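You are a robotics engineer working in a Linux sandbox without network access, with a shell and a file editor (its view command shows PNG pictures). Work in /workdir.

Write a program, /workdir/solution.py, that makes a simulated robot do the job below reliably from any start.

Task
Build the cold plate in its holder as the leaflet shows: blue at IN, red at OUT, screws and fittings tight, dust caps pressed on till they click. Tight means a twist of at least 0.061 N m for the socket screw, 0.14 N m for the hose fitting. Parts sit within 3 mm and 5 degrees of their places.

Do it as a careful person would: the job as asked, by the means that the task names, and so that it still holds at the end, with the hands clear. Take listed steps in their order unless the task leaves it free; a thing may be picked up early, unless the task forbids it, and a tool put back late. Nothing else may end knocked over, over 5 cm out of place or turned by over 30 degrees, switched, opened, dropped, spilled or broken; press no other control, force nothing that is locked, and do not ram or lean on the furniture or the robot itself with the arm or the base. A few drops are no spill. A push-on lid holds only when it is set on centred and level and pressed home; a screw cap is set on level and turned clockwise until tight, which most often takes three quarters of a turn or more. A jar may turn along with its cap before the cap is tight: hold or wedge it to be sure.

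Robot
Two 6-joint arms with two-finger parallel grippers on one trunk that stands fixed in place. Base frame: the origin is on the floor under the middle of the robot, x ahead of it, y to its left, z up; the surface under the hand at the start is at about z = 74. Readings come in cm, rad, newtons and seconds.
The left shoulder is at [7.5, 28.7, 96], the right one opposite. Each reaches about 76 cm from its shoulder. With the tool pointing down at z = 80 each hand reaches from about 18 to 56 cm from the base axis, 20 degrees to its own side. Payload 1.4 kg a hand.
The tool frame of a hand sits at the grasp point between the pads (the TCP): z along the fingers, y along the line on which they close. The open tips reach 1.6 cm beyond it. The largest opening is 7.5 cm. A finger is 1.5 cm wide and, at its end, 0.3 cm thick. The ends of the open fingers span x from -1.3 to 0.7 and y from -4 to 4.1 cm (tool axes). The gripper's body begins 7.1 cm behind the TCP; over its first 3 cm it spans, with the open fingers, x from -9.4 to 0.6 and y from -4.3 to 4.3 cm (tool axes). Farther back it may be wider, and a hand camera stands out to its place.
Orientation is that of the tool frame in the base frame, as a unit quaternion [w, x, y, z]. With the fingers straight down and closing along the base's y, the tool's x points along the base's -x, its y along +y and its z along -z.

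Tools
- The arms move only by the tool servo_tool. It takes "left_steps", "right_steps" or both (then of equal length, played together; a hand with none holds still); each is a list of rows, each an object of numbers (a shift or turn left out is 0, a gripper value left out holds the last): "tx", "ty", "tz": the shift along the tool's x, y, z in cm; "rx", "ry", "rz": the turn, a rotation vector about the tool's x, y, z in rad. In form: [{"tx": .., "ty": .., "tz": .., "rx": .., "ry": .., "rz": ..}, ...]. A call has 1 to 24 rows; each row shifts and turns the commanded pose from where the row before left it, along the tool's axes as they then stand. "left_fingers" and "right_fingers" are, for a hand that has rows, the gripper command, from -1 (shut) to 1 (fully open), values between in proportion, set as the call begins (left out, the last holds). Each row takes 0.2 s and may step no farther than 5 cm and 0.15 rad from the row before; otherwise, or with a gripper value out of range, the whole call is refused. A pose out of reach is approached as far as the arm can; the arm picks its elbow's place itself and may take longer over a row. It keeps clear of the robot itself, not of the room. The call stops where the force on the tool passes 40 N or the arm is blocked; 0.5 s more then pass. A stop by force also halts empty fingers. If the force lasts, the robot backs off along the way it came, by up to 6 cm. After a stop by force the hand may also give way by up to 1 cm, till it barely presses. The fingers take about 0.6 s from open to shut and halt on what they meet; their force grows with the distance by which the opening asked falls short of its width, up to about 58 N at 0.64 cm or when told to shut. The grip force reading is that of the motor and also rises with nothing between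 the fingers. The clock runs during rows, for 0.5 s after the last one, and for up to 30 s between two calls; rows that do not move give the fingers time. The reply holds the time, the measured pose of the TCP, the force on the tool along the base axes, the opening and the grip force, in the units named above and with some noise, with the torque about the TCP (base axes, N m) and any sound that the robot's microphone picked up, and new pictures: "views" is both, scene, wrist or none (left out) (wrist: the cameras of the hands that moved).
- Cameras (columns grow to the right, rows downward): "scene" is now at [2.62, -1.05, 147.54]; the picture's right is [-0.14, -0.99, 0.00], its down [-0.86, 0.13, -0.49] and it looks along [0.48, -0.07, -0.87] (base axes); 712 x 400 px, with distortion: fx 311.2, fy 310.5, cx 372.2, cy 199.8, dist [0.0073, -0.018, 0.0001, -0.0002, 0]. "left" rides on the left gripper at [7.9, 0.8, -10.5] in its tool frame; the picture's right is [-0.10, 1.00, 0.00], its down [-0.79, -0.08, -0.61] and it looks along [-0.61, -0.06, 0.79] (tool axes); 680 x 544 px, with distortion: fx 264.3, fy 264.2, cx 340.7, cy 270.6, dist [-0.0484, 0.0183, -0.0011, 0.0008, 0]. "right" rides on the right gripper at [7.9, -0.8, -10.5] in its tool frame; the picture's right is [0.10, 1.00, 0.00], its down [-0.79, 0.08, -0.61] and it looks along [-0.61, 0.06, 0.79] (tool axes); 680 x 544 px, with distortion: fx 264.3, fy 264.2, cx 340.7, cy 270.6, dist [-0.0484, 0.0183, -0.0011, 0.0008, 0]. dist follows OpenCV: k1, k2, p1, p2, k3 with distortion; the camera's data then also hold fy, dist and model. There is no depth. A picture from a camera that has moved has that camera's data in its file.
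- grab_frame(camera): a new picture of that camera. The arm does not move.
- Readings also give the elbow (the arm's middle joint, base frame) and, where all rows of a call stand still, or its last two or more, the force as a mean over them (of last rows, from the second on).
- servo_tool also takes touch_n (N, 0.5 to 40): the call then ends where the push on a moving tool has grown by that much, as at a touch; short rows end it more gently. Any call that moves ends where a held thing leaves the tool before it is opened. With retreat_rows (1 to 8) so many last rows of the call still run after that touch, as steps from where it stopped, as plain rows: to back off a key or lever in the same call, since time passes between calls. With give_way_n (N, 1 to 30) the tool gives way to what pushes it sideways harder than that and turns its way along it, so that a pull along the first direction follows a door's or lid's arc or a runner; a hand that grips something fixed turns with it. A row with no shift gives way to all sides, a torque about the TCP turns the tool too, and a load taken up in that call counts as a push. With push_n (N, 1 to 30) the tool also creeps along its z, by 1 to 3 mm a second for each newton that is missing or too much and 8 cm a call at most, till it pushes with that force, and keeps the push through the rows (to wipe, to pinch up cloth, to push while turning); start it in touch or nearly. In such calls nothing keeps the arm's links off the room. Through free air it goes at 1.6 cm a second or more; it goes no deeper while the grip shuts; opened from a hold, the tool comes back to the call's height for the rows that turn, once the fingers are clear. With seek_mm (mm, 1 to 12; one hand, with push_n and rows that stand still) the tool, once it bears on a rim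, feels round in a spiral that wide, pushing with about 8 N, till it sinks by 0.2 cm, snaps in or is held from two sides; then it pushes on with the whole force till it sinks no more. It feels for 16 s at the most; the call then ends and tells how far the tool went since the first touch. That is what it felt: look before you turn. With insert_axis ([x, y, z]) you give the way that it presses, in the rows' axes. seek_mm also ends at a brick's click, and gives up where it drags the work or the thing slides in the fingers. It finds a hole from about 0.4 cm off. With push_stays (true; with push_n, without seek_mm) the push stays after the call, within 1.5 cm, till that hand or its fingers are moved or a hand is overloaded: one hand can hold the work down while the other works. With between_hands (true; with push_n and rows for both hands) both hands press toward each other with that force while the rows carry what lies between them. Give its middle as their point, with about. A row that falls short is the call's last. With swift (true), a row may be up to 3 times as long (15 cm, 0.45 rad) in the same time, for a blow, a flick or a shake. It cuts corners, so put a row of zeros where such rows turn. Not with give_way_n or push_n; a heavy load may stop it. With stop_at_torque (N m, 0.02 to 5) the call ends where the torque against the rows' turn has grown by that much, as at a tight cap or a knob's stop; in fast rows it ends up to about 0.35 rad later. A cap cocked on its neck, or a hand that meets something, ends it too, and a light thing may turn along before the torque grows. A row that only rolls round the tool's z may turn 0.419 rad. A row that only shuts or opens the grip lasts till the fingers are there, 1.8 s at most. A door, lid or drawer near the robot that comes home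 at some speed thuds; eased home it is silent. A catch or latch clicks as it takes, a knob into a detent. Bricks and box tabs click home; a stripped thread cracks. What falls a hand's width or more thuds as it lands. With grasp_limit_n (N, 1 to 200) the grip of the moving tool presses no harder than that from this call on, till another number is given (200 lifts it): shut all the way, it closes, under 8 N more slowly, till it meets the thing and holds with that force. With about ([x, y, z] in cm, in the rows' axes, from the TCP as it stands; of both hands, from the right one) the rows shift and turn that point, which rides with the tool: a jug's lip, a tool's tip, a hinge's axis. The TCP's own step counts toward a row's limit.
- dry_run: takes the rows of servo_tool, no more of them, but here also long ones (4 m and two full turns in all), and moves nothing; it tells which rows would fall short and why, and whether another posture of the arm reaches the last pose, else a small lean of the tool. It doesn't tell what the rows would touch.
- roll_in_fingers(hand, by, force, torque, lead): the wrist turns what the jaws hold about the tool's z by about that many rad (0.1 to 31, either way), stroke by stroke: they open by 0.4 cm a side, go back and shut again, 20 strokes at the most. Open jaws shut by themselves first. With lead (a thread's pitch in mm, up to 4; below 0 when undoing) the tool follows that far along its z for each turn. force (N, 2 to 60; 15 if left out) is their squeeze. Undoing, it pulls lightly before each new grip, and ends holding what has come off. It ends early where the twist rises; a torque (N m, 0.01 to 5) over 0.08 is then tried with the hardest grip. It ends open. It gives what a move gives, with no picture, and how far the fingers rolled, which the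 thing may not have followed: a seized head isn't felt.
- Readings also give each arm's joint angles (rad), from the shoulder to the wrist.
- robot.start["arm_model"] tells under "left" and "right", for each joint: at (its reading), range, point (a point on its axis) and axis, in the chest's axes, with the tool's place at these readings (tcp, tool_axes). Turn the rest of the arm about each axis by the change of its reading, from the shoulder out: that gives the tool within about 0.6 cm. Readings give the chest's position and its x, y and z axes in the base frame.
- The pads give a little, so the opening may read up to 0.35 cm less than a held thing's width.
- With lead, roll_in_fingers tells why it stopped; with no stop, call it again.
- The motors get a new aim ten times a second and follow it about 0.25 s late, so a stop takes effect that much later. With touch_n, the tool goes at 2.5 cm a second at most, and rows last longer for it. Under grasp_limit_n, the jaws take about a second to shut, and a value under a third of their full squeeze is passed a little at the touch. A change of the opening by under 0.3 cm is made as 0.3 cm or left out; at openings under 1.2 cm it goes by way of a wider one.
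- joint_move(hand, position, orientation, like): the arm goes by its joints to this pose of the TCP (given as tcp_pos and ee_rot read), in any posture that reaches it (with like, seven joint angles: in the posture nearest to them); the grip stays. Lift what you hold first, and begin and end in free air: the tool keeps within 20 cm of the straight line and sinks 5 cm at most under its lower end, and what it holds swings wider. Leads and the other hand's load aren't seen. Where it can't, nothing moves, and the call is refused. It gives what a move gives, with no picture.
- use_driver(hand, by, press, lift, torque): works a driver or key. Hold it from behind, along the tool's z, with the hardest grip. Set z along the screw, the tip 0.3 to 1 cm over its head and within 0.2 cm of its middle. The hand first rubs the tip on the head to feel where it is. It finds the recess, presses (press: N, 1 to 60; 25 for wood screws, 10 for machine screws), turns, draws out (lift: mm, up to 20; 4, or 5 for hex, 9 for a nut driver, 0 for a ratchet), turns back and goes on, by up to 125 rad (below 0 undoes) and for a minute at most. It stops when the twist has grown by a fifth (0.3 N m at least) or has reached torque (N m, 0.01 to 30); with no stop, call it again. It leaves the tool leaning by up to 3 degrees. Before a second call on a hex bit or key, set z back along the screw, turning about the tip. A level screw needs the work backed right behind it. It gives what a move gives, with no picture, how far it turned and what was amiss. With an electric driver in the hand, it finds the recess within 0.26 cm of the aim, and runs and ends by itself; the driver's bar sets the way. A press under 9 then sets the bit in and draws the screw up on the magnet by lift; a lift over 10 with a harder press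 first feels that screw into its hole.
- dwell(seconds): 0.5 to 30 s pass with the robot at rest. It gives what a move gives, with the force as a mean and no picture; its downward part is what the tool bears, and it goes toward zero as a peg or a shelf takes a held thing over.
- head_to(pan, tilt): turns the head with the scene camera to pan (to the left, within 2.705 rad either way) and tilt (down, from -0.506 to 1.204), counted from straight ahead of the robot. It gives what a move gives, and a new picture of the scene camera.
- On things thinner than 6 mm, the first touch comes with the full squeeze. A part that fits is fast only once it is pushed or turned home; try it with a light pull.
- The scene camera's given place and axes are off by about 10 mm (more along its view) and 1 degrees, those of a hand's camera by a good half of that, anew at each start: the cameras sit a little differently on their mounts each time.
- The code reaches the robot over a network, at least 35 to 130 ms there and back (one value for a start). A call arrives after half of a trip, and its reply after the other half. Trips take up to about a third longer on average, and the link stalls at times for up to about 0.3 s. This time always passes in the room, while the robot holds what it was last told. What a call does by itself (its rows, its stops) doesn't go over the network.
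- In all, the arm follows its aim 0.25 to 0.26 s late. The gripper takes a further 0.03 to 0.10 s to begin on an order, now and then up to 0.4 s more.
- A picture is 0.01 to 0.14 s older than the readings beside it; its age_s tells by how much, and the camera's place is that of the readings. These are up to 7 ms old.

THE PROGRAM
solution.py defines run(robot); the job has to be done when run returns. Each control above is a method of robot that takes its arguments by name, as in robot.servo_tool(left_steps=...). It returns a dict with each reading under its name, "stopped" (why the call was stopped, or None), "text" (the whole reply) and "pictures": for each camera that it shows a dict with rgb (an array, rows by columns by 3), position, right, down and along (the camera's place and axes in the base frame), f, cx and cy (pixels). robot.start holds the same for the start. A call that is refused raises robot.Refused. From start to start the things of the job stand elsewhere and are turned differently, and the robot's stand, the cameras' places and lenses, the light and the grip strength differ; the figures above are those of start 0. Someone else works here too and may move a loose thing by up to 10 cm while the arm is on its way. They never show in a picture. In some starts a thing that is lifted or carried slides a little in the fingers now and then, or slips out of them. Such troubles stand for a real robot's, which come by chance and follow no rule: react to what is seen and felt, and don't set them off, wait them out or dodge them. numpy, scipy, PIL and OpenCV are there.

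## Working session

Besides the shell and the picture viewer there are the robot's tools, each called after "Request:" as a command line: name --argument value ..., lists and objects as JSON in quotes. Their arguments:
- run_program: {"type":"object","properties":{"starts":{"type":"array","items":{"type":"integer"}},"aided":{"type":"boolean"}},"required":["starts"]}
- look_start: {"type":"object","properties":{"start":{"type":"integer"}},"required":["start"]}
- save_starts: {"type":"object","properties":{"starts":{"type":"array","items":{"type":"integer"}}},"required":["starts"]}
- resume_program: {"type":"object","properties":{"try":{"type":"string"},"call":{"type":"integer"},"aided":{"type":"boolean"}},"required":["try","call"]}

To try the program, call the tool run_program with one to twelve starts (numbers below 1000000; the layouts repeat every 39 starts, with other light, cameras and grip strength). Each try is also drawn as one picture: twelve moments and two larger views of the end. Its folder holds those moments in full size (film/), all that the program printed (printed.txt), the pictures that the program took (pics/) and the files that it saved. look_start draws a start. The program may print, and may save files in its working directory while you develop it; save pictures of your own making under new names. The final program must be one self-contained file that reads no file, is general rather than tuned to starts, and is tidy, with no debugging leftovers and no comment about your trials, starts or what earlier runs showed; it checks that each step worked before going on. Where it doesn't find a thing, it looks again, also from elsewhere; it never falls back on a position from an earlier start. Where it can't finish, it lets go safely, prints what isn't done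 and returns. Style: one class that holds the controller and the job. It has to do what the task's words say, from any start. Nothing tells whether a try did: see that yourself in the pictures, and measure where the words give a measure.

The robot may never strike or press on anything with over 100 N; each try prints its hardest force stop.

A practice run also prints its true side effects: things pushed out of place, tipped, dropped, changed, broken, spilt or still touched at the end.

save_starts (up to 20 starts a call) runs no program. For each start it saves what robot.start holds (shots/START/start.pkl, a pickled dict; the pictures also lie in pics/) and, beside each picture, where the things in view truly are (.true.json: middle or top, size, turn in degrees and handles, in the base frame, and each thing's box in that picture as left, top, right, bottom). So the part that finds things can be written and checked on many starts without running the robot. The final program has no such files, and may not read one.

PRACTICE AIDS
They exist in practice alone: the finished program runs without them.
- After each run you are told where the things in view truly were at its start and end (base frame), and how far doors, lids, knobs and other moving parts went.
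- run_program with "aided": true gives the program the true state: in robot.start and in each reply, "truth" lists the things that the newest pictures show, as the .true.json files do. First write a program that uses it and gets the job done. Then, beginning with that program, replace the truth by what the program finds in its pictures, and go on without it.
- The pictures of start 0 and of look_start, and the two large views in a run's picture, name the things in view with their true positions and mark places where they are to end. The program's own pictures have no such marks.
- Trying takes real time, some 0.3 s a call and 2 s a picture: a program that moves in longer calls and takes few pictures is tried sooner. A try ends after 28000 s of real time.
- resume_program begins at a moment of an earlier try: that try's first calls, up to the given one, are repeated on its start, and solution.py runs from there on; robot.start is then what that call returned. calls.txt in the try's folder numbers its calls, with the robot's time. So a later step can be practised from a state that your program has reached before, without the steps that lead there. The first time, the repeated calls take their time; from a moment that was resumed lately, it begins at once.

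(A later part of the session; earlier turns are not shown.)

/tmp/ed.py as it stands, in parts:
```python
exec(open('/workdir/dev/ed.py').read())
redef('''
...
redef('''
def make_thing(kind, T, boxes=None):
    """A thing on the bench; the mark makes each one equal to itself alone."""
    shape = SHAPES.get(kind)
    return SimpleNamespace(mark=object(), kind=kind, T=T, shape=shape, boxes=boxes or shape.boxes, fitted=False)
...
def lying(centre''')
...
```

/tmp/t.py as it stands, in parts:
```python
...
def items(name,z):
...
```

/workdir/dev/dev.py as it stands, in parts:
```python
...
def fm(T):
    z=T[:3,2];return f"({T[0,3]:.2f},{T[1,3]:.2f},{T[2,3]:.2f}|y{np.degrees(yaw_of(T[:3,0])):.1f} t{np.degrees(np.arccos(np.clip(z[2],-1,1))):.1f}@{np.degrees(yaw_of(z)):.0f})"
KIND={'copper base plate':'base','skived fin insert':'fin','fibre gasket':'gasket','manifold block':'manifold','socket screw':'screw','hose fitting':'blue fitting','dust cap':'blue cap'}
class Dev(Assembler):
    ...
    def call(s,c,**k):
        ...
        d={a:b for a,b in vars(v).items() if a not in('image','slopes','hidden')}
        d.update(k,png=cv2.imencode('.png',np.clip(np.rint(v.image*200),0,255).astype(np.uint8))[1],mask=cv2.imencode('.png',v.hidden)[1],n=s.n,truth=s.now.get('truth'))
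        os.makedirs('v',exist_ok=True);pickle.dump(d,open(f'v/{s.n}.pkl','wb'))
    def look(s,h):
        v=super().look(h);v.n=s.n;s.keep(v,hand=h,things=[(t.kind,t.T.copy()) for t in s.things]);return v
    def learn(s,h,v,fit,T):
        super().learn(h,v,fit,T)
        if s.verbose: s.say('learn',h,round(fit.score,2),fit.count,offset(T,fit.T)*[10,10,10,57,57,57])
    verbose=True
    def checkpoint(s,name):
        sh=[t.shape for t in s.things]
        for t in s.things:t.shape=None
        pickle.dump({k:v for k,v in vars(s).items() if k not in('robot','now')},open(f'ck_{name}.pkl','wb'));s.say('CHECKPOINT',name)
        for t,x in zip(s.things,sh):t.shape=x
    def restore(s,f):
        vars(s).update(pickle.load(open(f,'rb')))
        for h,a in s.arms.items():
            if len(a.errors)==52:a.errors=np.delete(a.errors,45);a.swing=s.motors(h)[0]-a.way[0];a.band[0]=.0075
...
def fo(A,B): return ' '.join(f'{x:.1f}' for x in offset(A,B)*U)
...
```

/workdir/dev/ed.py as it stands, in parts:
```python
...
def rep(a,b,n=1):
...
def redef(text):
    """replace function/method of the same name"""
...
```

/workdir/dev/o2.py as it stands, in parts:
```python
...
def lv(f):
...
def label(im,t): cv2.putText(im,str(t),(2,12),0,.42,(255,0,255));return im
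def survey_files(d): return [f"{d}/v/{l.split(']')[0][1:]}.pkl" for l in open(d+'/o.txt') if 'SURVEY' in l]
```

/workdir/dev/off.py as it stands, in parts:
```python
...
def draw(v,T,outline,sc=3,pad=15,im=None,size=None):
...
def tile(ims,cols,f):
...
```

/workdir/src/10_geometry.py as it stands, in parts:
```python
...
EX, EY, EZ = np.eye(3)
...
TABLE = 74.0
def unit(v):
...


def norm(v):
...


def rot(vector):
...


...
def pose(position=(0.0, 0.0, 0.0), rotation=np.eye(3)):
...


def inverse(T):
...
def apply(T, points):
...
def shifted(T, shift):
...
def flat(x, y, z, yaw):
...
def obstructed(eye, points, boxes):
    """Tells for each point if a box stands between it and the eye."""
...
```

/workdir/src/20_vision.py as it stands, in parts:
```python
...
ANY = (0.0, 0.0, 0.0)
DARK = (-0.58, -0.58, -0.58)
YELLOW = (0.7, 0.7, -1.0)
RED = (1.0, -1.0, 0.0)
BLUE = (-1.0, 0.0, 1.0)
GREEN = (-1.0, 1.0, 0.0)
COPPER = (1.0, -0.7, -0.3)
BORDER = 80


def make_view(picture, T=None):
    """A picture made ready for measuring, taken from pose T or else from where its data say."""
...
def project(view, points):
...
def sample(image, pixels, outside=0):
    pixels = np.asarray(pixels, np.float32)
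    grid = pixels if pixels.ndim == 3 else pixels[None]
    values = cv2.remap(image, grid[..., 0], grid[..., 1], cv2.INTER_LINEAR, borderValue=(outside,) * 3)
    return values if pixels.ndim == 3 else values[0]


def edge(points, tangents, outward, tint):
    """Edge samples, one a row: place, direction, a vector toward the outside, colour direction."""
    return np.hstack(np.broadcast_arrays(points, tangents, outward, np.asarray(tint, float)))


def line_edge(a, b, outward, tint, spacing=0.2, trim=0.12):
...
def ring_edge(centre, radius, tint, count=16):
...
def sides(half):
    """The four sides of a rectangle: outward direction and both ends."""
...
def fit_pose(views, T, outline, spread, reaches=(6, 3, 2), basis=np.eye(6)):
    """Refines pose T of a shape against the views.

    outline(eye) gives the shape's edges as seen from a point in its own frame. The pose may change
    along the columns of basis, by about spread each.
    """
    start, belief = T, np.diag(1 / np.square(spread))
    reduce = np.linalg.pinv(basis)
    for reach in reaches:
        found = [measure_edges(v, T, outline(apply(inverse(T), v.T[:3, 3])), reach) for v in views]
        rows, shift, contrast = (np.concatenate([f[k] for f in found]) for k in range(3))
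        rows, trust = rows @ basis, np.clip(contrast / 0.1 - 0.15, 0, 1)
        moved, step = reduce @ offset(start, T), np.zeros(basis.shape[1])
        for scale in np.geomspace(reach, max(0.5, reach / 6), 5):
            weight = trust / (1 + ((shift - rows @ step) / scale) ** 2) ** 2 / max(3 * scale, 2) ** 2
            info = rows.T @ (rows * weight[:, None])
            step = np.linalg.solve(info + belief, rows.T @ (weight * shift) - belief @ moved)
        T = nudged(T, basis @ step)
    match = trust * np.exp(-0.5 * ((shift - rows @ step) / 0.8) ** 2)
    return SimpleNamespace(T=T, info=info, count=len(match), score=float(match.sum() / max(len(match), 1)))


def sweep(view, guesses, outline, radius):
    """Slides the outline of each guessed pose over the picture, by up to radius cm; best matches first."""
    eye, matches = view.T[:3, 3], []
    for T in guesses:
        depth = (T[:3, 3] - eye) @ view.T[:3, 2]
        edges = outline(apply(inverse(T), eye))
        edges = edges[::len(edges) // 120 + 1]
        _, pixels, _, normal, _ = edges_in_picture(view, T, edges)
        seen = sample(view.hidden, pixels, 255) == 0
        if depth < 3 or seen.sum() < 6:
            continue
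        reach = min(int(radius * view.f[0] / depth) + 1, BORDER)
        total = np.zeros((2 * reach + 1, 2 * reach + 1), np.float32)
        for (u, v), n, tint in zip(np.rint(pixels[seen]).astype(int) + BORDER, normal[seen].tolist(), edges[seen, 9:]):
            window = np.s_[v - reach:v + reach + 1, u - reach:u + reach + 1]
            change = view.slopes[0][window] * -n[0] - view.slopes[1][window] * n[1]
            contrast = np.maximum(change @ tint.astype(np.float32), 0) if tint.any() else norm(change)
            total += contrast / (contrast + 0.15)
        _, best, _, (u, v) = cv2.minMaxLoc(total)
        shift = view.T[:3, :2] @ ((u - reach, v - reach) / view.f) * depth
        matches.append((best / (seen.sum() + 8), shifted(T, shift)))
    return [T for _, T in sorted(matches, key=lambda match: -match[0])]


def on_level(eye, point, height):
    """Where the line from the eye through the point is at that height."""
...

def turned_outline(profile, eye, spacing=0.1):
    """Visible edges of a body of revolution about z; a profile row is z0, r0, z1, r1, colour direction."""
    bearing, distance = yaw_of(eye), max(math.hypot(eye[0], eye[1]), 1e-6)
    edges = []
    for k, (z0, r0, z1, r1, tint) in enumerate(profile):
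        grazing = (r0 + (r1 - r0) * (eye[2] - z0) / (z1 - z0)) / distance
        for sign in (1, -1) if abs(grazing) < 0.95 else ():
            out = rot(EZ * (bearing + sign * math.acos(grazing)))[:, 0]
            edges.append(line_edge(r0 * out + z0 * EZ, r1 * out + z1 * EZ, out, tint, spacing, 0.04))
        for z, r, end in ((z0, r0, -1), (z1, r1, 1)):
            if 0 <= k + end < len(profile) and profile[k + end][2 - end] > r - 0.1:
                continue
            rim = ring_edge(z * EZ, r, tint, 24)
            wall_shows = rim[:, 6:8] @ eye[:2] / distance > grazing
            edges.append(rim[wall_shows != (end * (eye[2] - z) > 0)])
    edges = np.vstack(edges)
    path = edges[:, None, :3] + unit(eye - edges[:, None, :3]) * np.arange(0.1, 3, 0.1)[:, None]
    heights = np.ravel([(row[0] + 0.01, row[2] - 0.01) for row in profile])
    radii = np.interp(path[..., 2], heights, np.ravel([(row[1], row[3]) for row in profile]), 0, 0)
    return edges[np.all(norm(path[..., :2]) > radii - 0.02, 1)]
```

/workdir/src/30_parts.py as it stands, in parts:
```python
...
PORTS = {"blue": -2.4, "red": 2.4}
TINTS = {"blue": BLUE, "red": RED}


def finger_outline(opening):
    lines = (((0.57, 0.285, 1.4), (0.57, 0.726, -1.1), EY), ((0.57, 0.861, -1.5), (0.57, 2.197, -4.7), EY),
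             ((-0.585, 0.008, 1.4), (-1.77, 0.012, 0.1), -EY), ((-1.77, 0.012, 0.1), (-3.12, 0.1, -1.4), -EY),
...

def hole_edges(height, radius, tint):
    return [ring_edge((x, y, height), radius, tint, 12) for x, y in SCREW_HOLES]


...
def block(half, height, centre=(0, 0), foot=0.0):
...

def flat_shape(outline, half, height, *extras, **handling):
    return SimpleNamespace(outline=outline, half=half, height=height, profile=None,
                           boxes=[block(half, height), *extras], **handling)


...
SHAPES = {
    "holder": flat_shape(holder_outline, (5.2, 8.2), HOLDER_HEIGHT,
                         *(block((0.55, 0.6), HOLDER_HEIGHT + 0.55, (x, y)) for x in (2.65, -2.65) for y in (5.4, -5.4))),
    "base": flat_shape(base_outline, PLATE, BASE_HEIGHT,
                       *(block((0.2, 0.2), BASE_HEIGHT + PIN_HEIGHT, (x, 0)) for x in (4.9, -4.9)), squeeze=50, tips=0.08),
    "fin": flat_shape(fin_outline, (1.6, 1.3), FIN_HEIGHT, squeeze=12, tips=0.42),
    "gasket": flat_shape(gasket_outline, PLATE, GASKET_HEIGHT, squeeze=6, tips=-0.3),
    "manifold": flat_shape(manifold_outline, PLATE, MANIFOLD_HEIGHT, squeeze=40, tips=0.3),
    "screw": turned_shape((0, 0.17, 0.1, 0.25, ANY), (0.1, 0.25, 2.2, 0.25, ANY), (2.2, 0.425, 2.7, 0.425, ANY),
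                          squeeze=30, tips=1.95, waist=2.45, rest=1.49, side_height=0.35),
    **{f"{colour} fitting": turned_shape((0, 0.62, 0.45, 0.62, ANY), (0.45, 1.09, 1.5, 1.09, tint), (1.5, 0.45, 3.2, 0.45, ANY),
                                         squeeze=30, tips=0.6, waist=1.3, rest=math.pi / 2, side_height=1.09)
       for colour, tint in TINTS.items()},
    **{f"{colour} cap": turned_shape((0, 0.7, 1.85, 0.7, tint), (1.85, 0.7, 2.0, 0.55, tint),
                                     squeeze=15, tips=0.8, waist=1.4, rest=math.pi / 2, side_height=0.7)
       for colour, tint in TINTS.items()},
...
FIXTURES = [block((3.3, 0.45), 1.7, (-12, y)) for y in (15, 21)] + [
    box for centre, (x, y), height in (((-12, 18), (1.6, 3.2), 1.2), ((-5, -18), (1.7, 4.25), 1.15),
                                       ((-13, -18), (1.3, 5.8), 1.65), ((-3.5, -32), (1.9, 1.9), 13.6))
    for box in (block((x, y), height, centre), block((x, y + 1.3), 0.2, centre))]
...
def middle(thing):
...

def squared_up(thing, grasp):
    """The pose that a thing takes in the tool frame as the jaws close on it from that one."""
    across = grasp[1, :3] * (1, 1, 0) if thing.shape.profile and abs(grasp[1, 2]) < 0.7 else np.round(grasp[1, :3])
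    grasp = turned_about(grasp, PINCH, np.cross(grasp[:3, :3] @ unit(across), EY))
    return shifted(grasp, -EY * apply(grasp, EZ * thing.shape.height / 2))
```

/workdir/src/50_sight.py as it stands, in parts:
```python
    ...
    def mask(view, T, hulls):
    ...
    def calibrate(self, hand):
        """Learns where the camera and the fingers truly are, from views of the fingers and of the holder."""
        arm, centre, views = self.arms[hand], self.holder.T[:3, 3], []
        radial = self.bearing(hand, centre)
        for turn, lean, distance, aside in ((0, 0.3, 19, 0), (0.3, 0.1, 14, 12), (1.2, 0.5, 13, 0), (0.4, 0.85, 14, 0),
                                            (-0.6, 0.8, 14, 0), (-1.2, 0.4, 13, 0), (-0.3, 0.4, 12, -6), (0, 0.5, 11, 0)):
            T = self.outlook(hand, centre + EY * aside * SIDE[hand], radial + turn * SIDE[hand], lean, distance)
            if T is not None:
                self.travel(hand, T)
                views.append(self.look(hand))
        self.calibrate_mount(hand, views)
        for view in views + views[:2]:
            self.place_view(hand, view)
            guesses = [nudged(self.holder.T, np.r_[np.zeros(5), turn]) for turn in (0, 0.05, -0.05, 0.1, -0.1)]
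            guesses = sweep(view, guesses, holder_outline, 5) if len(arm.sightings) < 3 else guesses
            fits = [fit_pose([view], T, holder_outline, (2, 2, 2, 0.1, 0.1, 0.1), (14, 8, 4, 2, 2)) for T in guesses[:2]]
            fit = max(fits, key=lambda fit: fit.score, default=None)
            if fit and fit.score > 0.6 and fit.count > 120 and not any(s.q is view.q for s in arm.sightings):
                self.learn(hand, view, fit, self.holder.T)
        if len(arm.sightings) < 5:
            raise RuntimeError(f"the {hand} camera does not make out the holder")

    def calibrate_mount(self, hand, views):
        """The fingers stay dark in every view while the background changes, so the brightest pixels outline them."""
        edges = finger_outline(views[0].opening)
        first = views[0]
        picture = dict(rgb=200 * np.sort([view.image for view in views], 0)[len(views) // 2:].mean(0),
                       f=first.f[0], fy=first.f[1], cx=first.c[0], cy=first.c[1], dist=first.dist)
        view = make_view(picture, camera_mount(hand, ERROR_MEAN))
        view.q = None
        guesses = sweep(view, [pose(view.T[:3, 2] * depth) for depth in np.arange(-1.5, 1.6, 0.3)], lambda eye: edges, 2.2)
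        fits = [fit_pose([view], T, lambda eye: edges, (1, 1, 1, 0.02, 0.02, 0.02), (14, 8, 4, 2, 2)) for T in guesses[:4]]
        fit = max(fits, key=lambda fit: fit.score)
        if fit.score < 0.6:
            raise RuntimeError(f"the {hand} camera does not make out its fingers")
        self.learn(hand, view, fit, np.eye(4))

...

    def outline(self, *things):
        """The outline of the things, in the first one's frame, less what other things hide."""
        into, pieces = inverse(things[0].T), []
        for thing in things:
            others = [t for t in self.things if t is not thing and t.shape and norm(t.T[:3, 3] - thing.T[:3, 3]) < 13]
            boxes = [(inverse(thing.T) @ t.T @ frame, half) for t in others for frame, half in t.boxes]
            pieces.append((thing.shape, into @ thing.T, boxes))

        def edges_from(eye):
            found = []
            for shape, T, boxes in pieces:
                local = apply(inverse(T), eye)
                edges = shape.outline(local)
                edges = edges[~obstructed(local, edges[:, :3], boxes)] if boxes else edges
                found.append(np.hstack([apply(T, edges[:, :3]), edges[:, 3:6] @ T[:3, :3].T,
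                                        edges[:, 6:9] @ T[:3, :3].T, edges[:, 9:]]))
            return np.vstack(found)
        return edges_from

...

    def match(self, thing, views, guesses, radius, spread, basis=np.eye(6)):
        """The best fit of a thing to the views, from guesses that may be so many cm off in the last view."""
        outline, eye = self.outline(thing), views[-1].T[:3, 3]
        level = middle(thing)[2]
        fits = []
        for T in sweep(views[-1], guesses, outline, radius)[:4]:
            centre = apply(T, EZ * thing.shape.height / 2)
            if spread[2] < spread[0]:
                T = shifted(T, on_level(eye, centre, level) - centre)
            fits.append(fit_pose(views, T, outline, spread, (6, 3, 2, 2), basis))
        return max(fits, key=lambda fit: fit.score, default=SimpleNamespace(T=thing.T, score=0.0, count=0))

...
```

View /tmp/a.png

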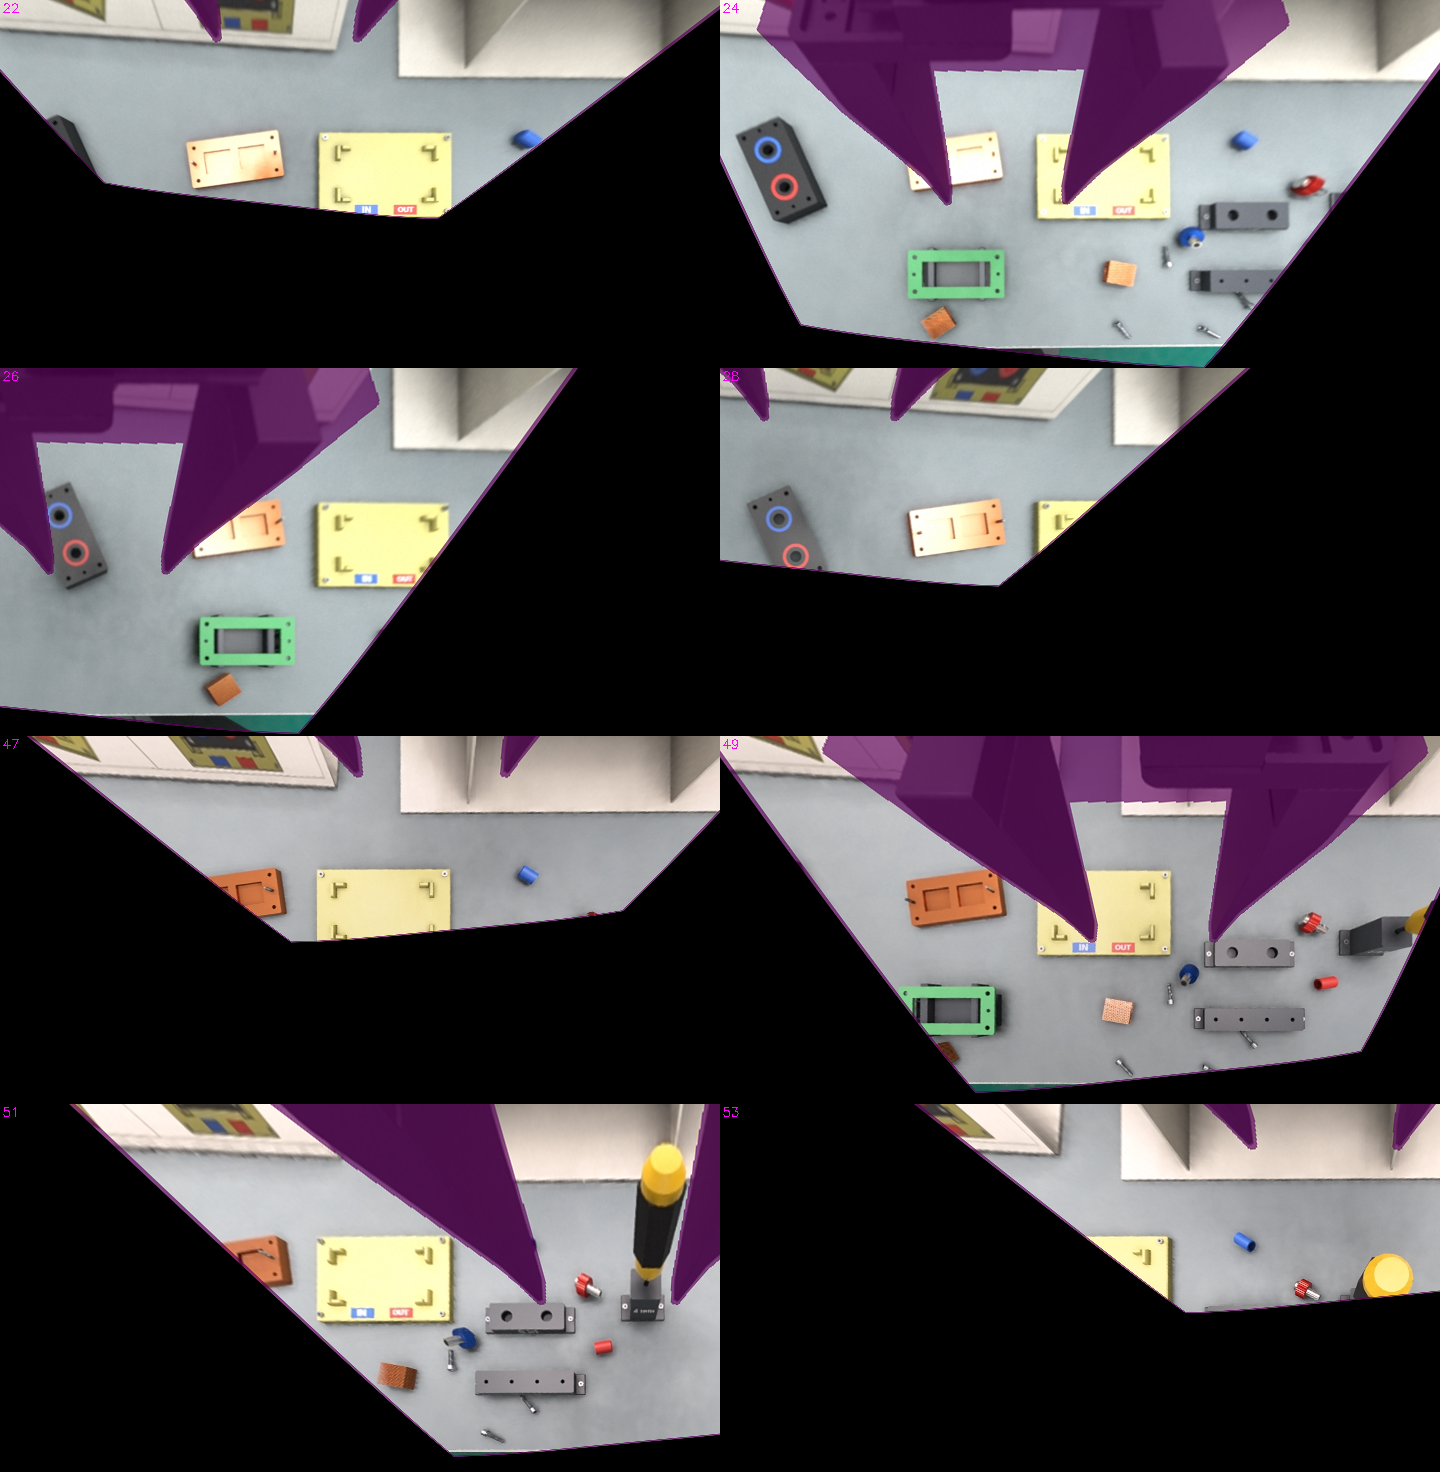

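```bash
cd /workdir && python - <<'EOF'
exec(open('/workdir/dev/ed.py').read())
rep("DARK = (-0.58, -0.58, -0.58)\n","DARK = (-0.58, -0.58, -0.58)\nBRIGHT = (0.58, 0.58, 0.58)\n")
rep("COPPER = (1.0, -0.7, -0.3)\n","")
rep('''def edge(points, tangents''','''def colour_cue(image, hues):
    """How much each pixel shows a hue of that range (degrees); with no range, how sharply the grey changes there."""
    hue, saturation, value = cv2.split(cv2.cvtColor(cv2.GaussianBlur(image, (0, 0), 0.8), cv2.COLOR_RGB2HSV))
    vivid = np.clip((saturation * value / (value + 0.1) - 0.08) / 0.2, 0, 1)
    if hues:
        return vivid * ((hue - hues[0]) % 360 < hues[1] - hues[0])
    relief = cv2.morphologyEx(value, cv2.MORPH_GRADIENT, np.ones((5, 5)))
    return np.clip((relief - 0.08) / 0.25, 0, 1) * (1 - cv2.dilate(vivid, np.ones((7, 7))))


def edge(points, tangents''')
rep('''def hole_edges(''','''def leaflet_outline(eye):
    """The board leans back from the front edge of its foot; the foot's other edges show from behind."""
    corners = np.array([(-9.65, 21, 0), (-9.65, -21, 0), (3.85, -21, 26.5), (3.85, 21, 26.5)])
    edges = [line_edge(a, b, unit(a + b - 2 * corners.mean(0)), BRIGHT if eye[0] < 0 else ANY, 1)
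             for a, b in zip(corners, np.roll(corners, -1, 0))]
    foot = [line_edge(a, b, n, BRIGHT, 1) for n, a, b in sides((9.65, 21)) if n[0] >= 0]
    return np.vstack(edges if eye[0] < 0 else edges[1:] + foot)


def hole_edges(''')
rep('''    "base": flat_shape(''','''    "leaflet": SimpleNamespace(outline=leaflet_outline, half=(9.65, 21), height=0, profile=None, boxes=[
        block((9.65, 21), 0.3), (pose((-2.9, 0, 13.25), rot(0.47 * EY)), (0.6, 21.3, 15.2)),
        (pose((1.6, 0, 8), rot(-0.4 * EY)), (4.5, 15, 13))]),
    "base": flat_shape(''')
rep("squeeze=50, tips=0.08)","\n                       hues=(10, 52), squeeze=50, tips=0.08)")
rep("(4.9, -4.9)), \n","(4.9, -4.9)),\n")
rep("squeeze=12,","hues=(10, 52), squeeze=12,")
rep("squeeze=6,","hues=(100, 160), squeeze=6,")
rep("squeeze=40,","hues=(200, 370), squeeze=40,")
rep("squeeze=30, tips=1.95","hues=None, squeeze=30, tips=1.95")
rep("squeeze=30, tips=0.6","hues=HUES[colour], squeeze=30, tips=0.6")
rep("squeeze=15,","hues=HUES[colour], squeeze=15,")
rep('TINTS = {"blue": BLUE, "red": RED}\n','''TINTS = {"blue": BLUE, "red": RED}
HUES = {"blue": (200, 250), "red": (340, 370)}
PARTS = {"gasket": 1, "manifold": 1, "base": 1, "fin": 2, "blue fitting": 1, "red fitting": 1, "blue cap": 1, "red cap": 1,
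         "screw": 4}
''')
rep('''

def make_thing(kind''','''RACK_HOLES = [(-13, -18 + y) for y in (-4.5, -1.5, 1.5, 4.5)] + [(-5, -16), (-5, -20)]
GASKET_STAND, BENCH_EDGE = 1.7, -21.5


def make_thing(kind''')
rep("((-12, 18), (1.6, 3.2), 1.2)","((-12, 18), (1.6, 4.5), 1.2)")
rep('''def squared_up(''','''def likely_poses(kind, spot):
    """The poses, all ways round, in which a part may be found with its middle over a spot on the bench."""
    shape, (x, y) = SHAPES[kind], spot[:2]
    if not shape.profile:
        z = TABLE + GASKET_STAND * (kind == "gasket")
        return [flat(x, y, z, turn) for turn in np.arange(0, 6.28 if kind == "manifold" else 3.14, 0.131)]
    ways = [(shape.rest, shape.side_height)] + [(1.97, 1.0), (1.2, 1.4), (0.8, 1.5)] * ("fitting" in kind)
    return [pose((x, y, TABLE + 0.35))] + [lying((x, y, TABLE + z), turn, tilt, shape.height)
                                           for tilt, z in ways for turn in np.arange(0, 6.28, 0.2095)]


def squared_up(''')
rep('''            others = [t for t in self.things if t is not thing and t.shape and norm(t.T[:3, 3] - thing.T[:3, 3]) < 13]
            boxes = [(inverse(thing.T) @ t.T @ frame, half) for t in others for frame, half in t.boxes]
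            pieces.append((thing.shape, into @ thing.T, boxes))
''','''            boxes = [(inverse(thing.T) @ t.T @ frame, half) for t in self.things if t is not thing for frame, half in t.boxes]
            pieces.append((thing.shape, into @ thing.T, [box for box in boxes if norm(box[0][:3, 3]) < 13]))
''')
s=open('/workdir/src/50_sight.py').read()
open('/workdir/src/55_survey.py','w').write('''
    # ---- finding things ----------------------------------------------------------------------

    def find_bench(self):
        """Finds the holder, and with it what is bolted round it, and the two leaflets, from the head's camera."""
        level = np.eye(6)[:, (0, 1, 5)]
        for pan, tilt in ((0.05, 0.95), (0.4, 0.8), (-0.4, 0.8)):
            views = [make_view(self.call("head_to", pan=pan, tilt=tilt)["pictures"]["scene"])]
            guesses = [flat(x, y, TABLE, turn) for x in (35, 48, 62) for y in (-20, 0, 20) for turn in (0, 0.12, -0.12)]
            fit = best_fit(views, guesses, SHAPES["holder"], 12, (2, 2, 0.1), level)
            if fit.score > 0.5:
                break
        else:
            raise RuntimeError("the holder is not to be seen")
        self.holder = make_thing("holder", fit.T)
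        self.holder.fitted = True
        self.things = [self.holder, make_thing("fixtures", fit.T, FIXTURES)]
        for y, facing in ((25, 0), (-23, math.pi)):
            guesses = [fit.T @ flat(x, y, 0, facing + turn) for x in (16, 22, 28) for turn in np.arange(-0.3, 0.31, 0.03)]
            self.things.append(make_thing("leaflet", best_fit(views, guesses, SHAPES["leaflet"], 10, (2, 2, 0.1), level).T))

    def spots(self, kind, views):
        """The places, likeliest first, where the views show the colour of such a part and no known thing explains it."""
        shape, step = SHAPES[kind], 0.25
        x, y = np.meshgrid(np.arange(BENCH_EDGE + 0.5, 26, step), np.arange(-48, 56, step))
        grid = apply(self.holder.T, np.stack([x, y, np.full_like(x, 1.0 if shape.hues else 0.3)], -1))
        total, weight = np.zeros_like(x), np.full_like(x, 1e-4)
        for view in views:
            bare, plain = (SimpleNamespace(**{**vars(view), "hidden": view.hidden.copy()}) for _ in range(2))
            for thing in self.things:
                self.mask(bare, thing.T, corners(thing.boxes, 0.15))
                self.mask(plain, thing.T, corners(COLOURED.get(thing.kind, thing.boxes), 0.4))
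            pixels = project(view, grid)
            table = sample(bare.hidden, pixels, 255) == 0
            if table.sum() > 200:
                cue = colour_cue(view.image / np.median(sample(view.image, pixels)[table], 0), shape.hues)
                trust = (sample(plain.hidden, pixels, 255) == 0 if shape.hues else table) / norm(grid - view.T[:3, 3]) ** 2
                total, weight = total + trust * sample(cue, pixels), weight + trust
        evidence, found = cv2.GaussianBlur(total / weight, (0, 0), max(0.5 * shape.half[0], 0.6) / step), []
        while evidence.max() > 0.02 and len(found) < 2 * PARTS[kind] + 1:
            found.append(grid[np.unravel_index(evidence.argmax(), evidence.shape)])
            evidence[norm(grid - found[-1]) < shape.half[0] + 1.5] = 0
        return found
''')
rep('''def flat_shape(''','''def corners(boxes, margin):
    signs = np.array(list(itertools.product((1, -1), repeat=3)))
    return [apply(frame, signs * np.add(half, margin)) for frame, half in boxes]


def flat_shape(''')
rep('''GASKET_STAND, BENCH_EDGE = 1.7, -21.5
''','''GASKET_STAND, BENCH_EDGE = 1.7, -21.5
# Of these things only some pieces have colours like a part's.
COLOURED = {"holder": [block((0.6, 3.8), 0.9, (-4.3, 0))], "fixtures": FIXTURES[-2:], "screw": []}
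''')
rep('''def turned_outline(''','''def best_fit(views, guesses, shape, radius, spread, basis=np.eye(6), outline_at=None):
    """The best fit of a shape to the views, from guesses that may be so many cm off along the level in the last view.

    outline_at(T) gives the shape's outline less what is hidden at that pose.
    """
    fits = [SimpleNamespace(T=guesses[0], score=0.0, count=0)]
    for guess, T in sweep(views[-1], guesses, shape.outline, radius)[:6]:
        centre, level = (apply(S, EZ * shape.height / 2) for S in (T, guess))
        if unit(centre - views[-1].T[:3, 3])[2] < -0.5:
            T = shifted(T, on_level(views[-1].T[:3, 3], centre, level[2]) - centre)
        fits.append(fit_pose(views, T, outline_at(T) if outline_at else shape.outline, spread, (6, 3, 2, 2), basis))
    return max(fits, key=lambda fit: fit.score)


def turned_outline(''')
rep("matches.append((best / (seen.sum() + 8), shifted(T, shift)))","matches.append((best / (seen.sum() + 8), T, shifted(T, shift)))")
rep("return [T for _, T in sorted(matches,","return [match[1:] for match in sorted(matches,")
rep('''by up to radius cm; best matches first."""''','''by up to radius cm.

    Gives pairs of a guess and the pose it slid to, the best match first.
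    """''')
rep("guesses = sweep(view, guesses, holder_outline, 5) if len","guesses = [T for _, T in sweep(view, guesses, holder_outline, 5)] if len")
rep("(14, 8, 4, 2, 2)) for T in guesses[:4]]","(14, 8, 4, 2, 2)) for _, T in guesses[:4]]")
rep("    corners = np.array([(-9.65, 21, 0)","    board = np.array([(-9.65, 21, 0)")
rep("2 * corners.mean(0)","2 * board.mean(0)")
rep("zip(corners, np.roll(corners, -1, 0))","zip(board, np.roll(board, -1, 0))")
EOF
cat > dev/sv.py <<'EOF'
exec(open('/workdir/dev/o2.py').read())
import json
def alltruth(n):
    seen={}
    for c in ['scene','right','left']:
        for t in json.load(open(f'/workdir/shots/{n%39}/pics/000_{c}.true.json'))['things']: seen[(t['name'],tuple(t.get('centre',t.get('top',[]))))]=t
    return list(seen.values())
def bench(d):
    v=lv(d+'/v/3.pkl');s=Dev(SimpleNamespace(start=pickle.load(open('/workdir/shots/0/start.pkl','rb'))));s.say=lambda *a:None
    pic=dict(rgb=v.rgb,f=v.f[0],fy=v.f[1],cx=v.c[0],cy=v.c[1],dist=v.dist,position=v.T[:3,3],right=v.T[:3,0],down=v.T[:3,1],along=v.T[:3,2])
    s.call=lambda *a,**k:dict(pictures=dict(scene=pic));s.find_bench()
    H=np.array([t['centre'] for t in v.truth if 'gasket' in t['name']][0])*[1,1,0]+[12,-18,74]
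    return s,v,H
EOF
cat > /tmp/r5.py <<'EOF'
exec(open('/workdir/dev/sv.py').read())
ims=[]
for d in sorted(glob.glob('/workdir/runs/038_*')):
    t0=time.time();s,v,H=bench(d)
    print(d[-2:],fo(pose(H),s.holder.T),[round(fit_pose([v],t.T,t.shape.outline,[.01]*3+[1e-4]*3,(2,)).score,2) for t in s.things if t.shape],[fm(inverse(s.holder.T)@t.T)[:-6] for t in s.things[2:]],[(t['centre'][:2]-H[:2],t['yaw']+90) for t in v.truth if 'cold' in t['name']],round(time.time()-t0))
    im=v.rgb[...,::-1].copy()
    for t in s.things:
        for c in corners(t.boxes,0): cv2.polylines(im,[cv2.convexHull(np.rint(project(v,apply(t.T,c))).astype(np.int32))],True,(255,0,255))
    ims.append(im[:320,90:620])
tile(ims[:6],3,'/tmp/a.png')
EOF
python /tmp/r5.py
```

```text
41 -9.1 -2.7 0.0 0.0 0.0 -0.5 [0.75, 0.52, 0.48] ['(23.01,28.33,0.00|y7.9 t', '(22.25,-23.05,0.00|y179.2 t'] [] 1
42 -4.3 -16.1 0.0 0.0 0.0 0.1 [0.79, 0.55, 0.58] ['(20.00,29.27,0.00|y-8.4 t', '(22.17,-23.18,0.00|y-180.0 t'] [(array([20.1, 30.9]), -8.0)] 1
45 6.3 27.1 0.0 0.0 0.0 1.2 [0.82, 0.63, 0.44] ['(27.00,26.24,0.00|y-5.0 t', '(22.15,-22.83,0.00|y-179.9 t'] [] 1
49 -5.1 6.1 0.0 0.0 0.0 0.4 [0.77, 0.76, 0.53] ['(26.20,25.41,0.00|y5.2 t', '(22.07,-22.95,0.00|y179.8 t'] [] 1
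54 5.0 -10.2 0.0 0.0 0.0 0.2 [0.62, 0.53, 0.71] ['(32.66,25.83,0.00|y-6.0 t', '(22.86,-23.50,0.00|y-179.9 t'] [] 1
55 10.8 8.1 0.0 0.0 0.0 0.8 [0.73, 0.55, 0.51] ['(29.13,24.53,0.00|y-4.3 t', '(22.23,-22.89,0.00|y177.8 t'] [] 1
59 -9.8 18.3 0.0 0.0 0.0 0.6 [0.8, 0.47, 0.58] ['(30.42,21.92,0.00|y-4.6 t', '(22.33,-22.78,0.00|y-179.7 t'] [] 1
62 -1.3 -12.8 -0.0 0.0 0.0 -0.8 [0.83, 0.65, 0.59] ['(23.21,22.32,0.00|y0.9 t', '(22.21,-22.72,0.00|y179.9 t'] [] 1
64 3.6 1.7 0.0 0.0 0.0 0.7 [0.87, 0.59, 0.56] ['(29.13,23.89,-0.00|y-2.4 t', '(22.66,-23.07,0.00|y-179.8 t'] [] 1
68 8.1 3.6 0.0 0.0 0.0 -0.0 [0.88, 0.61, 0.54] ['(25.85,26.14,0.00|y-7.8 t', '(22.28,-22.96,0.00|y179.8 t'] [] 1
72 -20.2 2.3 0.0 0.0 0.0 -0.2 [0.88, 0.65, 0.58] ['(28.67,23.33,0.00|y-7.0 t', '(22.20,-22.95,0.00|y179.9 t'] [] 1
75 15.3 -6.8 0.0 0.0 0.0 0.3 [0.85, 0.77, 0.59] ['(26.41,24.49,0.00|y-15.5 t', '(22.50,-23.03,-0.00|y-180.0 t'] [] 1
```

View /tmp/a.png

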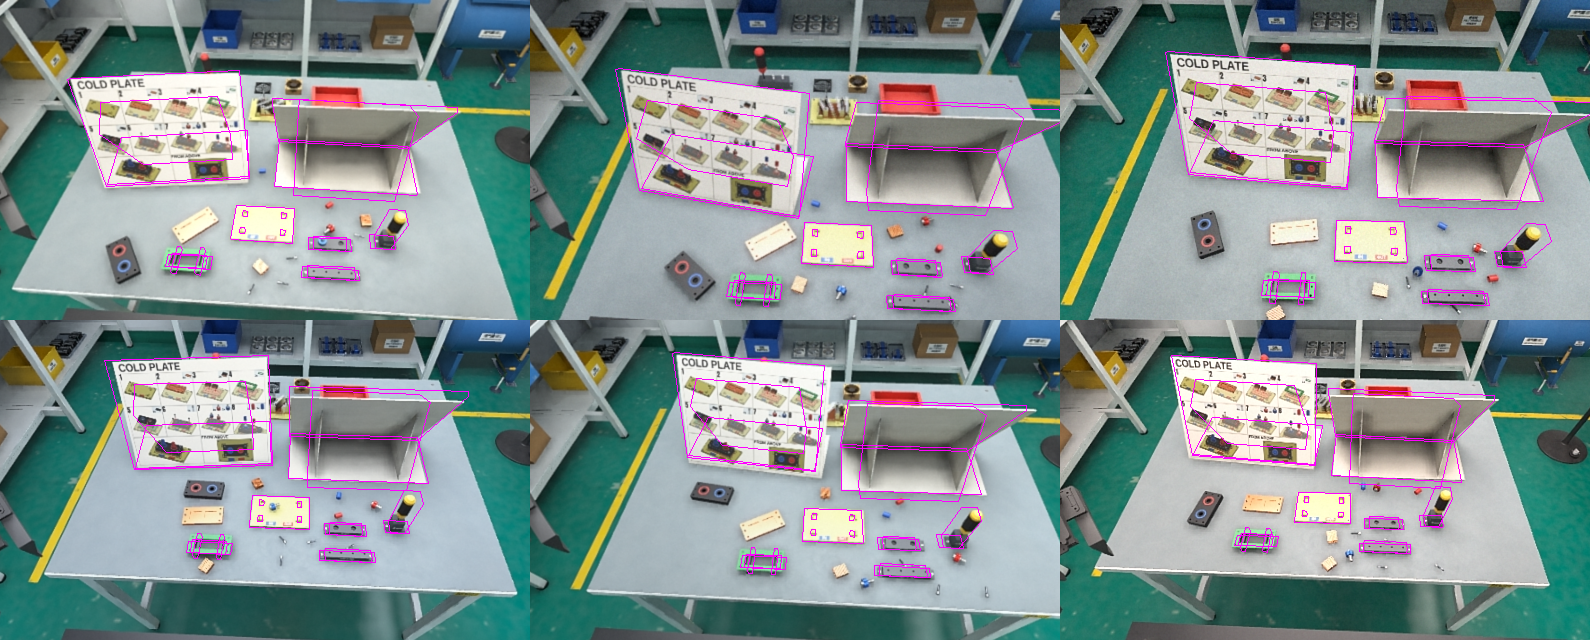

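```bash
cd /workdir && python - <<'EOF'
exec(open('/workdir/dev/ed.py').read())
rep('''            self.things.append(make_thing("leaflet", best_fit(views, guesses, SHAPES["leaflet"], 10, (2, 2, 0.1), level).T))
''','''            T = best_fit(views, guesses, SHAPES["leaflet"], 10, (2, 2, 0.1), level).T
            fits = [fit_pose(views, shifted(T, (x, y, 0)), leaflet_outline, (2, 2, 0.1), (4, 3, 2), level)
                    for x in (-2, 0, 2) for y in (-1.5, 0, 1.5)]
            self.things.append(make_thing("leaflet", max(fits, key=lambda found: found.score).T))
''')
open('/workdir/src/55_survey.py','a').write('''
    def identify(self, kind, guesses, views):
        """Fits a part near the guesses to each of the two views that show that place best, and gives the better fit."""
        thing = make_thing(kind, guesses[0])
        points = ring_edge(middle(thing), thing.shape.half[0] + 1, ANY)[:, :3]
        boxes = [(t.T @ frame, half) for t in self.things for frame, half in t.boxes]

        def merit(view):
            shown = (sample(view.hidden, project(view, points), 255) == 0) & ~obstructed(view.T[:3, 3], points, boxes)
            sight = view.T[:3, 3] - middle(thing)
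            return shown.mean() ** 2 * sight[2] / norm(sight) ** 2
        fits = [self.match(thing, [view], guesses, 0.7 + 0.5 * thing.shape.half[0], RESTING)
                for view in sorted(views, key=merit)[-2:] if merit(view) >= 0.4 * max(map(merit, views))]
        return max(fits, key=lambda fit: fit.score)

    def survey(self, views):
        """Looks in the views for every part that is not accounted for."""
        for kind, count in PARTS.items():
            if len(self.known(kind)) >= count:
                continue
            places = [likely_poses(kind, spot, self.floor(spot)) for spot in self.spots(kind, views)]
            if kind == "screw":
                places += [[self.holder.T @ pose((x, y, 0.35))] for x, y in RACK_HOLES]
            fits = [self.identify(kind, guesses, views) for guesses in places]
            self.trace(kind, fits)
            for fit in sorted(fits, key=lambda fit: -fit.score):
                thing = make_thing(kind, fit.T)
                apart = all(norm(middle(thing) - middle(t)) > 0.8 for t in self.things if t.shape)
                if fit.score > 0.3 and apart and len(self.known(kind)) < count:
                    self.things.append(thing)

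    def known(self, kind):
        return [thing for thing in self.things if thing.kind == kind]

    def floor(self, spot):
        """The height of what a loose part rests on at that spot."""
        return max([TABLE] + [t.T[2, 3] + t.shape.height for t in self.things
                              if t.fitted and np.all(np.abs(apply(inverse(t.T), spot)[:2]) < t.shape.half)])
''')
rep("def likely_poses(kind, spot):","def likely_poses(kind, spot, floor):")
rep('''        z = TABLE + GASKET_STAND * (kind == "gasket")
        return [flat(x, y, z, turn) for turn in np.arange(0, 6.28 if kind == "manifold" else 3.14, 0.131)]
''','''        return [flat(x, y, z, turn) for z in [floor] + [TABLE + GASKET_STAND] * (kind == "gasket")
                for turn in np.arange(0, 6.28 if kind == "manifold" else 3.14, 0.131)]
''')
rep("[pose((x, y, TABLE + 0.35))] + [lying((x, y, TABLE + z), turn, tilt, shape.height)","[pose((x, y, floor + 0.35))] + [lying((x, y, floor + z), turn, tilt, shape.height)")
rep("BORDER = 80\n","BORDER = 80\nRESTING = (0.5, 0.5, 0.1, 0.015, 0.015, 0.2)\n")
redef('''
    def match(self, thing, views, guesses, radius, spread, basis=np.eye(6)):
        """The best fit of a thing to the views, from guesses that may be so many cm off in the last view."""
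        return best_fit(views, guesses, thing.shape, radius, spread, basis, lambda T: self.outline(thing, at=T))
''')
rep("def outline(self, *things):","def outline(self, *things, at=None):")
rep('''            boxes = [(inverse(thing.T) @ t.T @ frame, half) for t in self.things if t is not thing for frame, half in t.boxes]
''','''            local = inverse(thing.T if at is None else at)
            boxes = [(local @ t.T @ frame, half) for t in self.things if t is not thing for frame, half in t.boxes]
''')
rep("score=float(match.sum() / max(len(match), 1)))","score=float(match.sum() / max(len(match), 25)))")
EOF
cat > /tmp/r6.py <<'EOF'
exec(open('/workdir/dev/sv.py').read())
for d in sorted(glob.glob('/workdir/runs/038_*'))[int(sys.argv[1])::2]:
    t0=time.time();s,v,H=bench(d);F=pose(H)@inverse(s.holder.T)
    for t in s.things:t.T=F@t.T
    L=[t['centre'] for t in v.truth+alltruth(int(d[-2:])) if 'cold' in t['name']];out=[f'L{norm(s.things[2].T[:2,3]-L[0][:2]):.1f}' if L else '']
    def trace(kind,fits):
        cs=np.array([t['centre'] for t in v.truth if KIND.get(t['name'],'?').split()[-1]==kind.split()[-1]])
        w=[]
        for f in sorted(fits,key=lambda f:-f.score)[:PARTS[kind]+2]:
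            e=norm(cs[:,:2]-apply(f.T,EZ*SHAPES[kind].height/2)[:2]).min();w.append(f'{f.score*100:.0f}'+('+' if e<.7 else ''))
        out.append(''.join(x[0] for x in kind.split())+':'+','.join(w))
    s.trace=trace;s.survey([lv(f) for f in survey_files(d)])
    print(d[-2:],*out,round(time.time()-t0),flush=True)
EOF
python /tmp/r6.py 0 > /tmp/a.txt 2>&1 & python /tmp/r6.py 1 > /tmp/b.txt 2>&1; wait; cat /tmp/a.txt /tmp/b.txt
```

```text
41 L0.4 g:95+,50,28 m:72+,31,24 b:96+,54,51 f:63,61,50,41 bf:82+,58,30 rf:74+,60,48 bc:87+,19,15 rc:96+,64+,60 s:71,69,68,62,61,60 14
Traceback (most recent call last):
  File "/tmp/r6.py", line 12, in <module>
    s.trace=trace;s.survey([lv(f) for f in survey_files(d)])
                  ~~~~~~~~^^^^^^^^^^^^^^^^^^^^^^^^^^^^^^^^^^
  File "<string>", line 1121, in survey
  File "<string>", line 1109, in identify
  File "<string>", line 1361, in g
  File "<string>", line 1020, in match
  File "<string>", line 414, in best_fit
  File "<string>", line 359, in fit_pose
  File "<string>", line 331, in measure_edges
  File "<string>", line 269, in sample
cv2.error: OpenCV(4.12.0) /io/opencv/modules/imgproc/src/imgwarp.cpp:1703: error: (-215:Assertion failed) !_map1.empty() in function 'remap'

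42 L1.6 g:94+,51,28 m:88+,26,24 b:97+,52,43 f:51,42,34,26 bf:73+,58,39 rf:78+,54,41 bc:93+,22,0 rc:88+,78+,31 s:87+,86+,70+,69,67+,61+ 13
49  g:96+,52,28 m:96+,22,18 b:97+,54,45 f:96+,58,55,45 bf:79+,79+,53 rf:86+,46,44 bc:96+,68,64+ rc:94+,64+,34 s:90,76,74+,73,72,70+ 16
55  g:96+,53,27 m:92+,30,27 b:94+,43,38 f:96+,92+,53,52 bf:87,73+,50 rf:85+,73,56 bc:97+,57,26 rc:99,94+,31 s:75,70,64,63,63,61 16
62  g:96+,43,28 m:94+,33,17 b:95+,56,41 f:52,51,51,30 bf:71+,61,45 rf:79+,54,49 bc:95+,37,36+ rc:97+,96+,42 s:77+,75+,73,73+,70+,68 17
Traceback (most recent call last):
  File "/tmp/r6.py", line 12, in <module>
    s.trace=trace;s.survey([lv(f) for f in survey_files(d)])
                  ~~~~~~~~^^^^^^^^^^^^^^^^^^^^^^^^^^^^^^^^^^
  File "<string>", line 1121, in survey
  File "<string>", line 1109, in identify
  File "<string>", line 1361, in g
  File "<string>", line 1020, in match
  File "<string>", line 414, in best_fit
  File "<string>", line 359, in fit_pose
  File "<string>", line 331, in measure_edges
  File "<string>", line 269, in sample
cv2.error: OpenCV(4.12.0) /io/opencv/modules/imgproc/src/imgwarp.cpp:1703: error: (-215:Assertion failed) !_map1.empty() in function 'remap'
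```

```bash
cd /workdir && python - <<'EOF'
exec(open('/workdir/dev/ed.py').read())
rep('''    pixels = np.asarray(pixels, np.float32)
    grid''','''    pixels = np.asarray(pixels, np.float32)
    if not pixels.size:
        return np.zeros((0, *image.shape[2:]))
    grid''')
rep("        while evidence.max() > 0.02 and","        self.ev[kind] = evidence.copy(), total / weight\n        while evidence.max() > 0.02 and")
rep("    verbose=True\n","    verbose=True;ev={}\n    def trace(s,*a):pass\n")
EOF
cat > /tmp/r7.py <<'EOF'
exec(open('/workdir/dev/sv.py').read())
ims=[]
for n in sys.argv[2:]:
    d='/workdir/runs/038_start'+n;s,v,H=bench(d);F=pose(H)@inverse(s.holder.T)
    for t in s.things:t.T=F@t.T
    s.survey([lv(f) for f in survey_files(d)])
    for k in sys.argv[1].split(','): ims.append(label(cv2.cvtColor(np.uint8(np.clip(s.ev[k][1].T[::-1,::-1]*255,0,255)),cv2.COLOR_GRAY2BGR),n+k))
tile(ims,len(sys.argv[1].split(',')),'/tmp/a.png')
EOF
python /tmp/r7.py "fin,blue fitting,red cap,screw" 41 55 62 49
```

```text
(no output)
```

View /tmp/a.png

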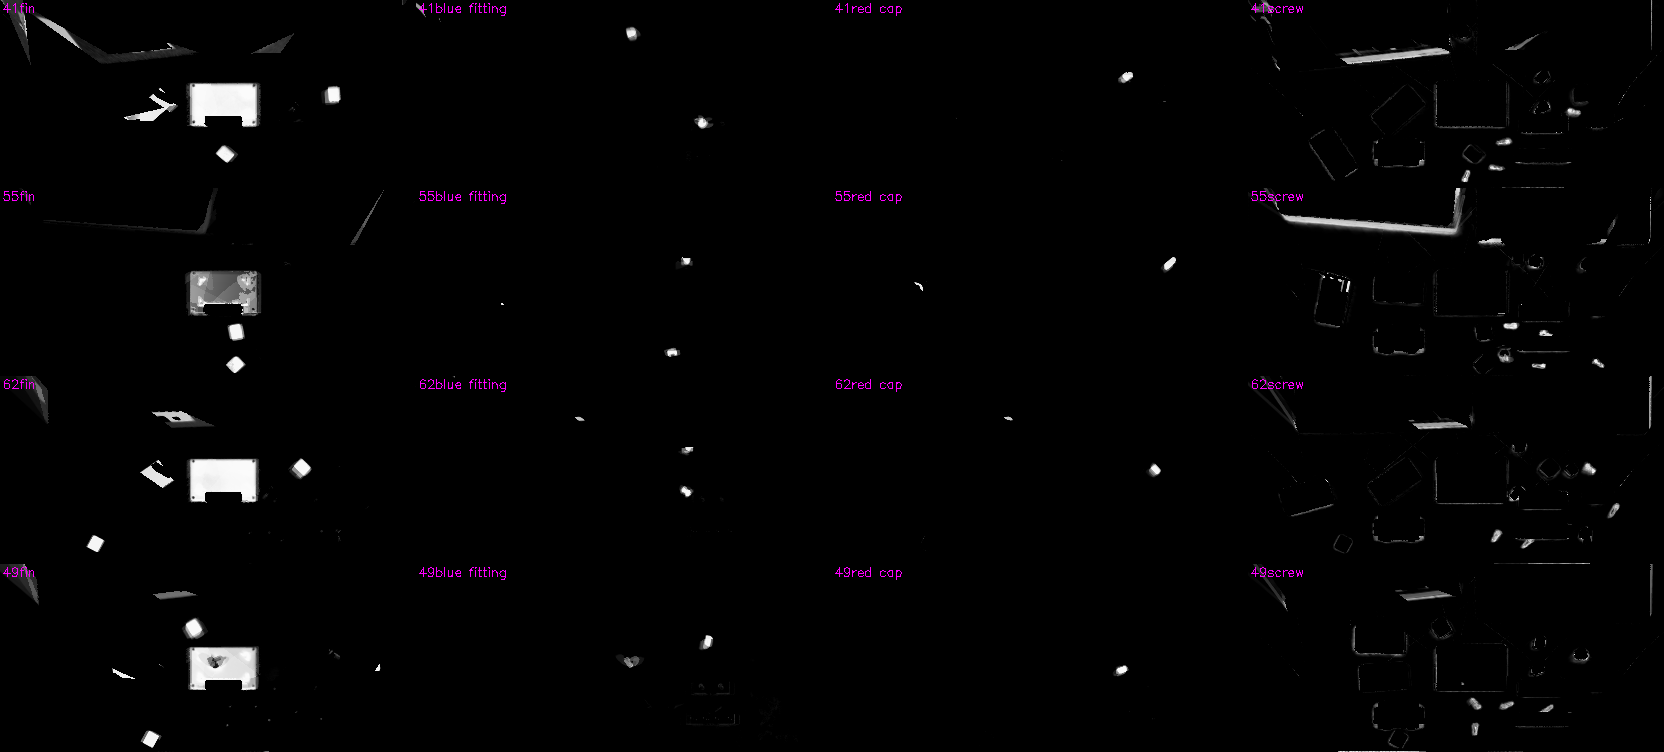

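```bash
cd /workdir && cat > /tmp/r8.py <<'EOF'
exec(open('/workdir/dev/sv.py').read())
ims=[]
for n in(55,54,42):
    d=f'/workdir/runs/038_start{n}';s,v,H=bench(d)
    for t in s.things[2:]: ims.append(draw(v,t.T,leaflet_outline,size=(640,420)))
tile(ims,2,'/tmp/a.png')
EOF
python /tmp/r8.py
```

```text
(no output)
```

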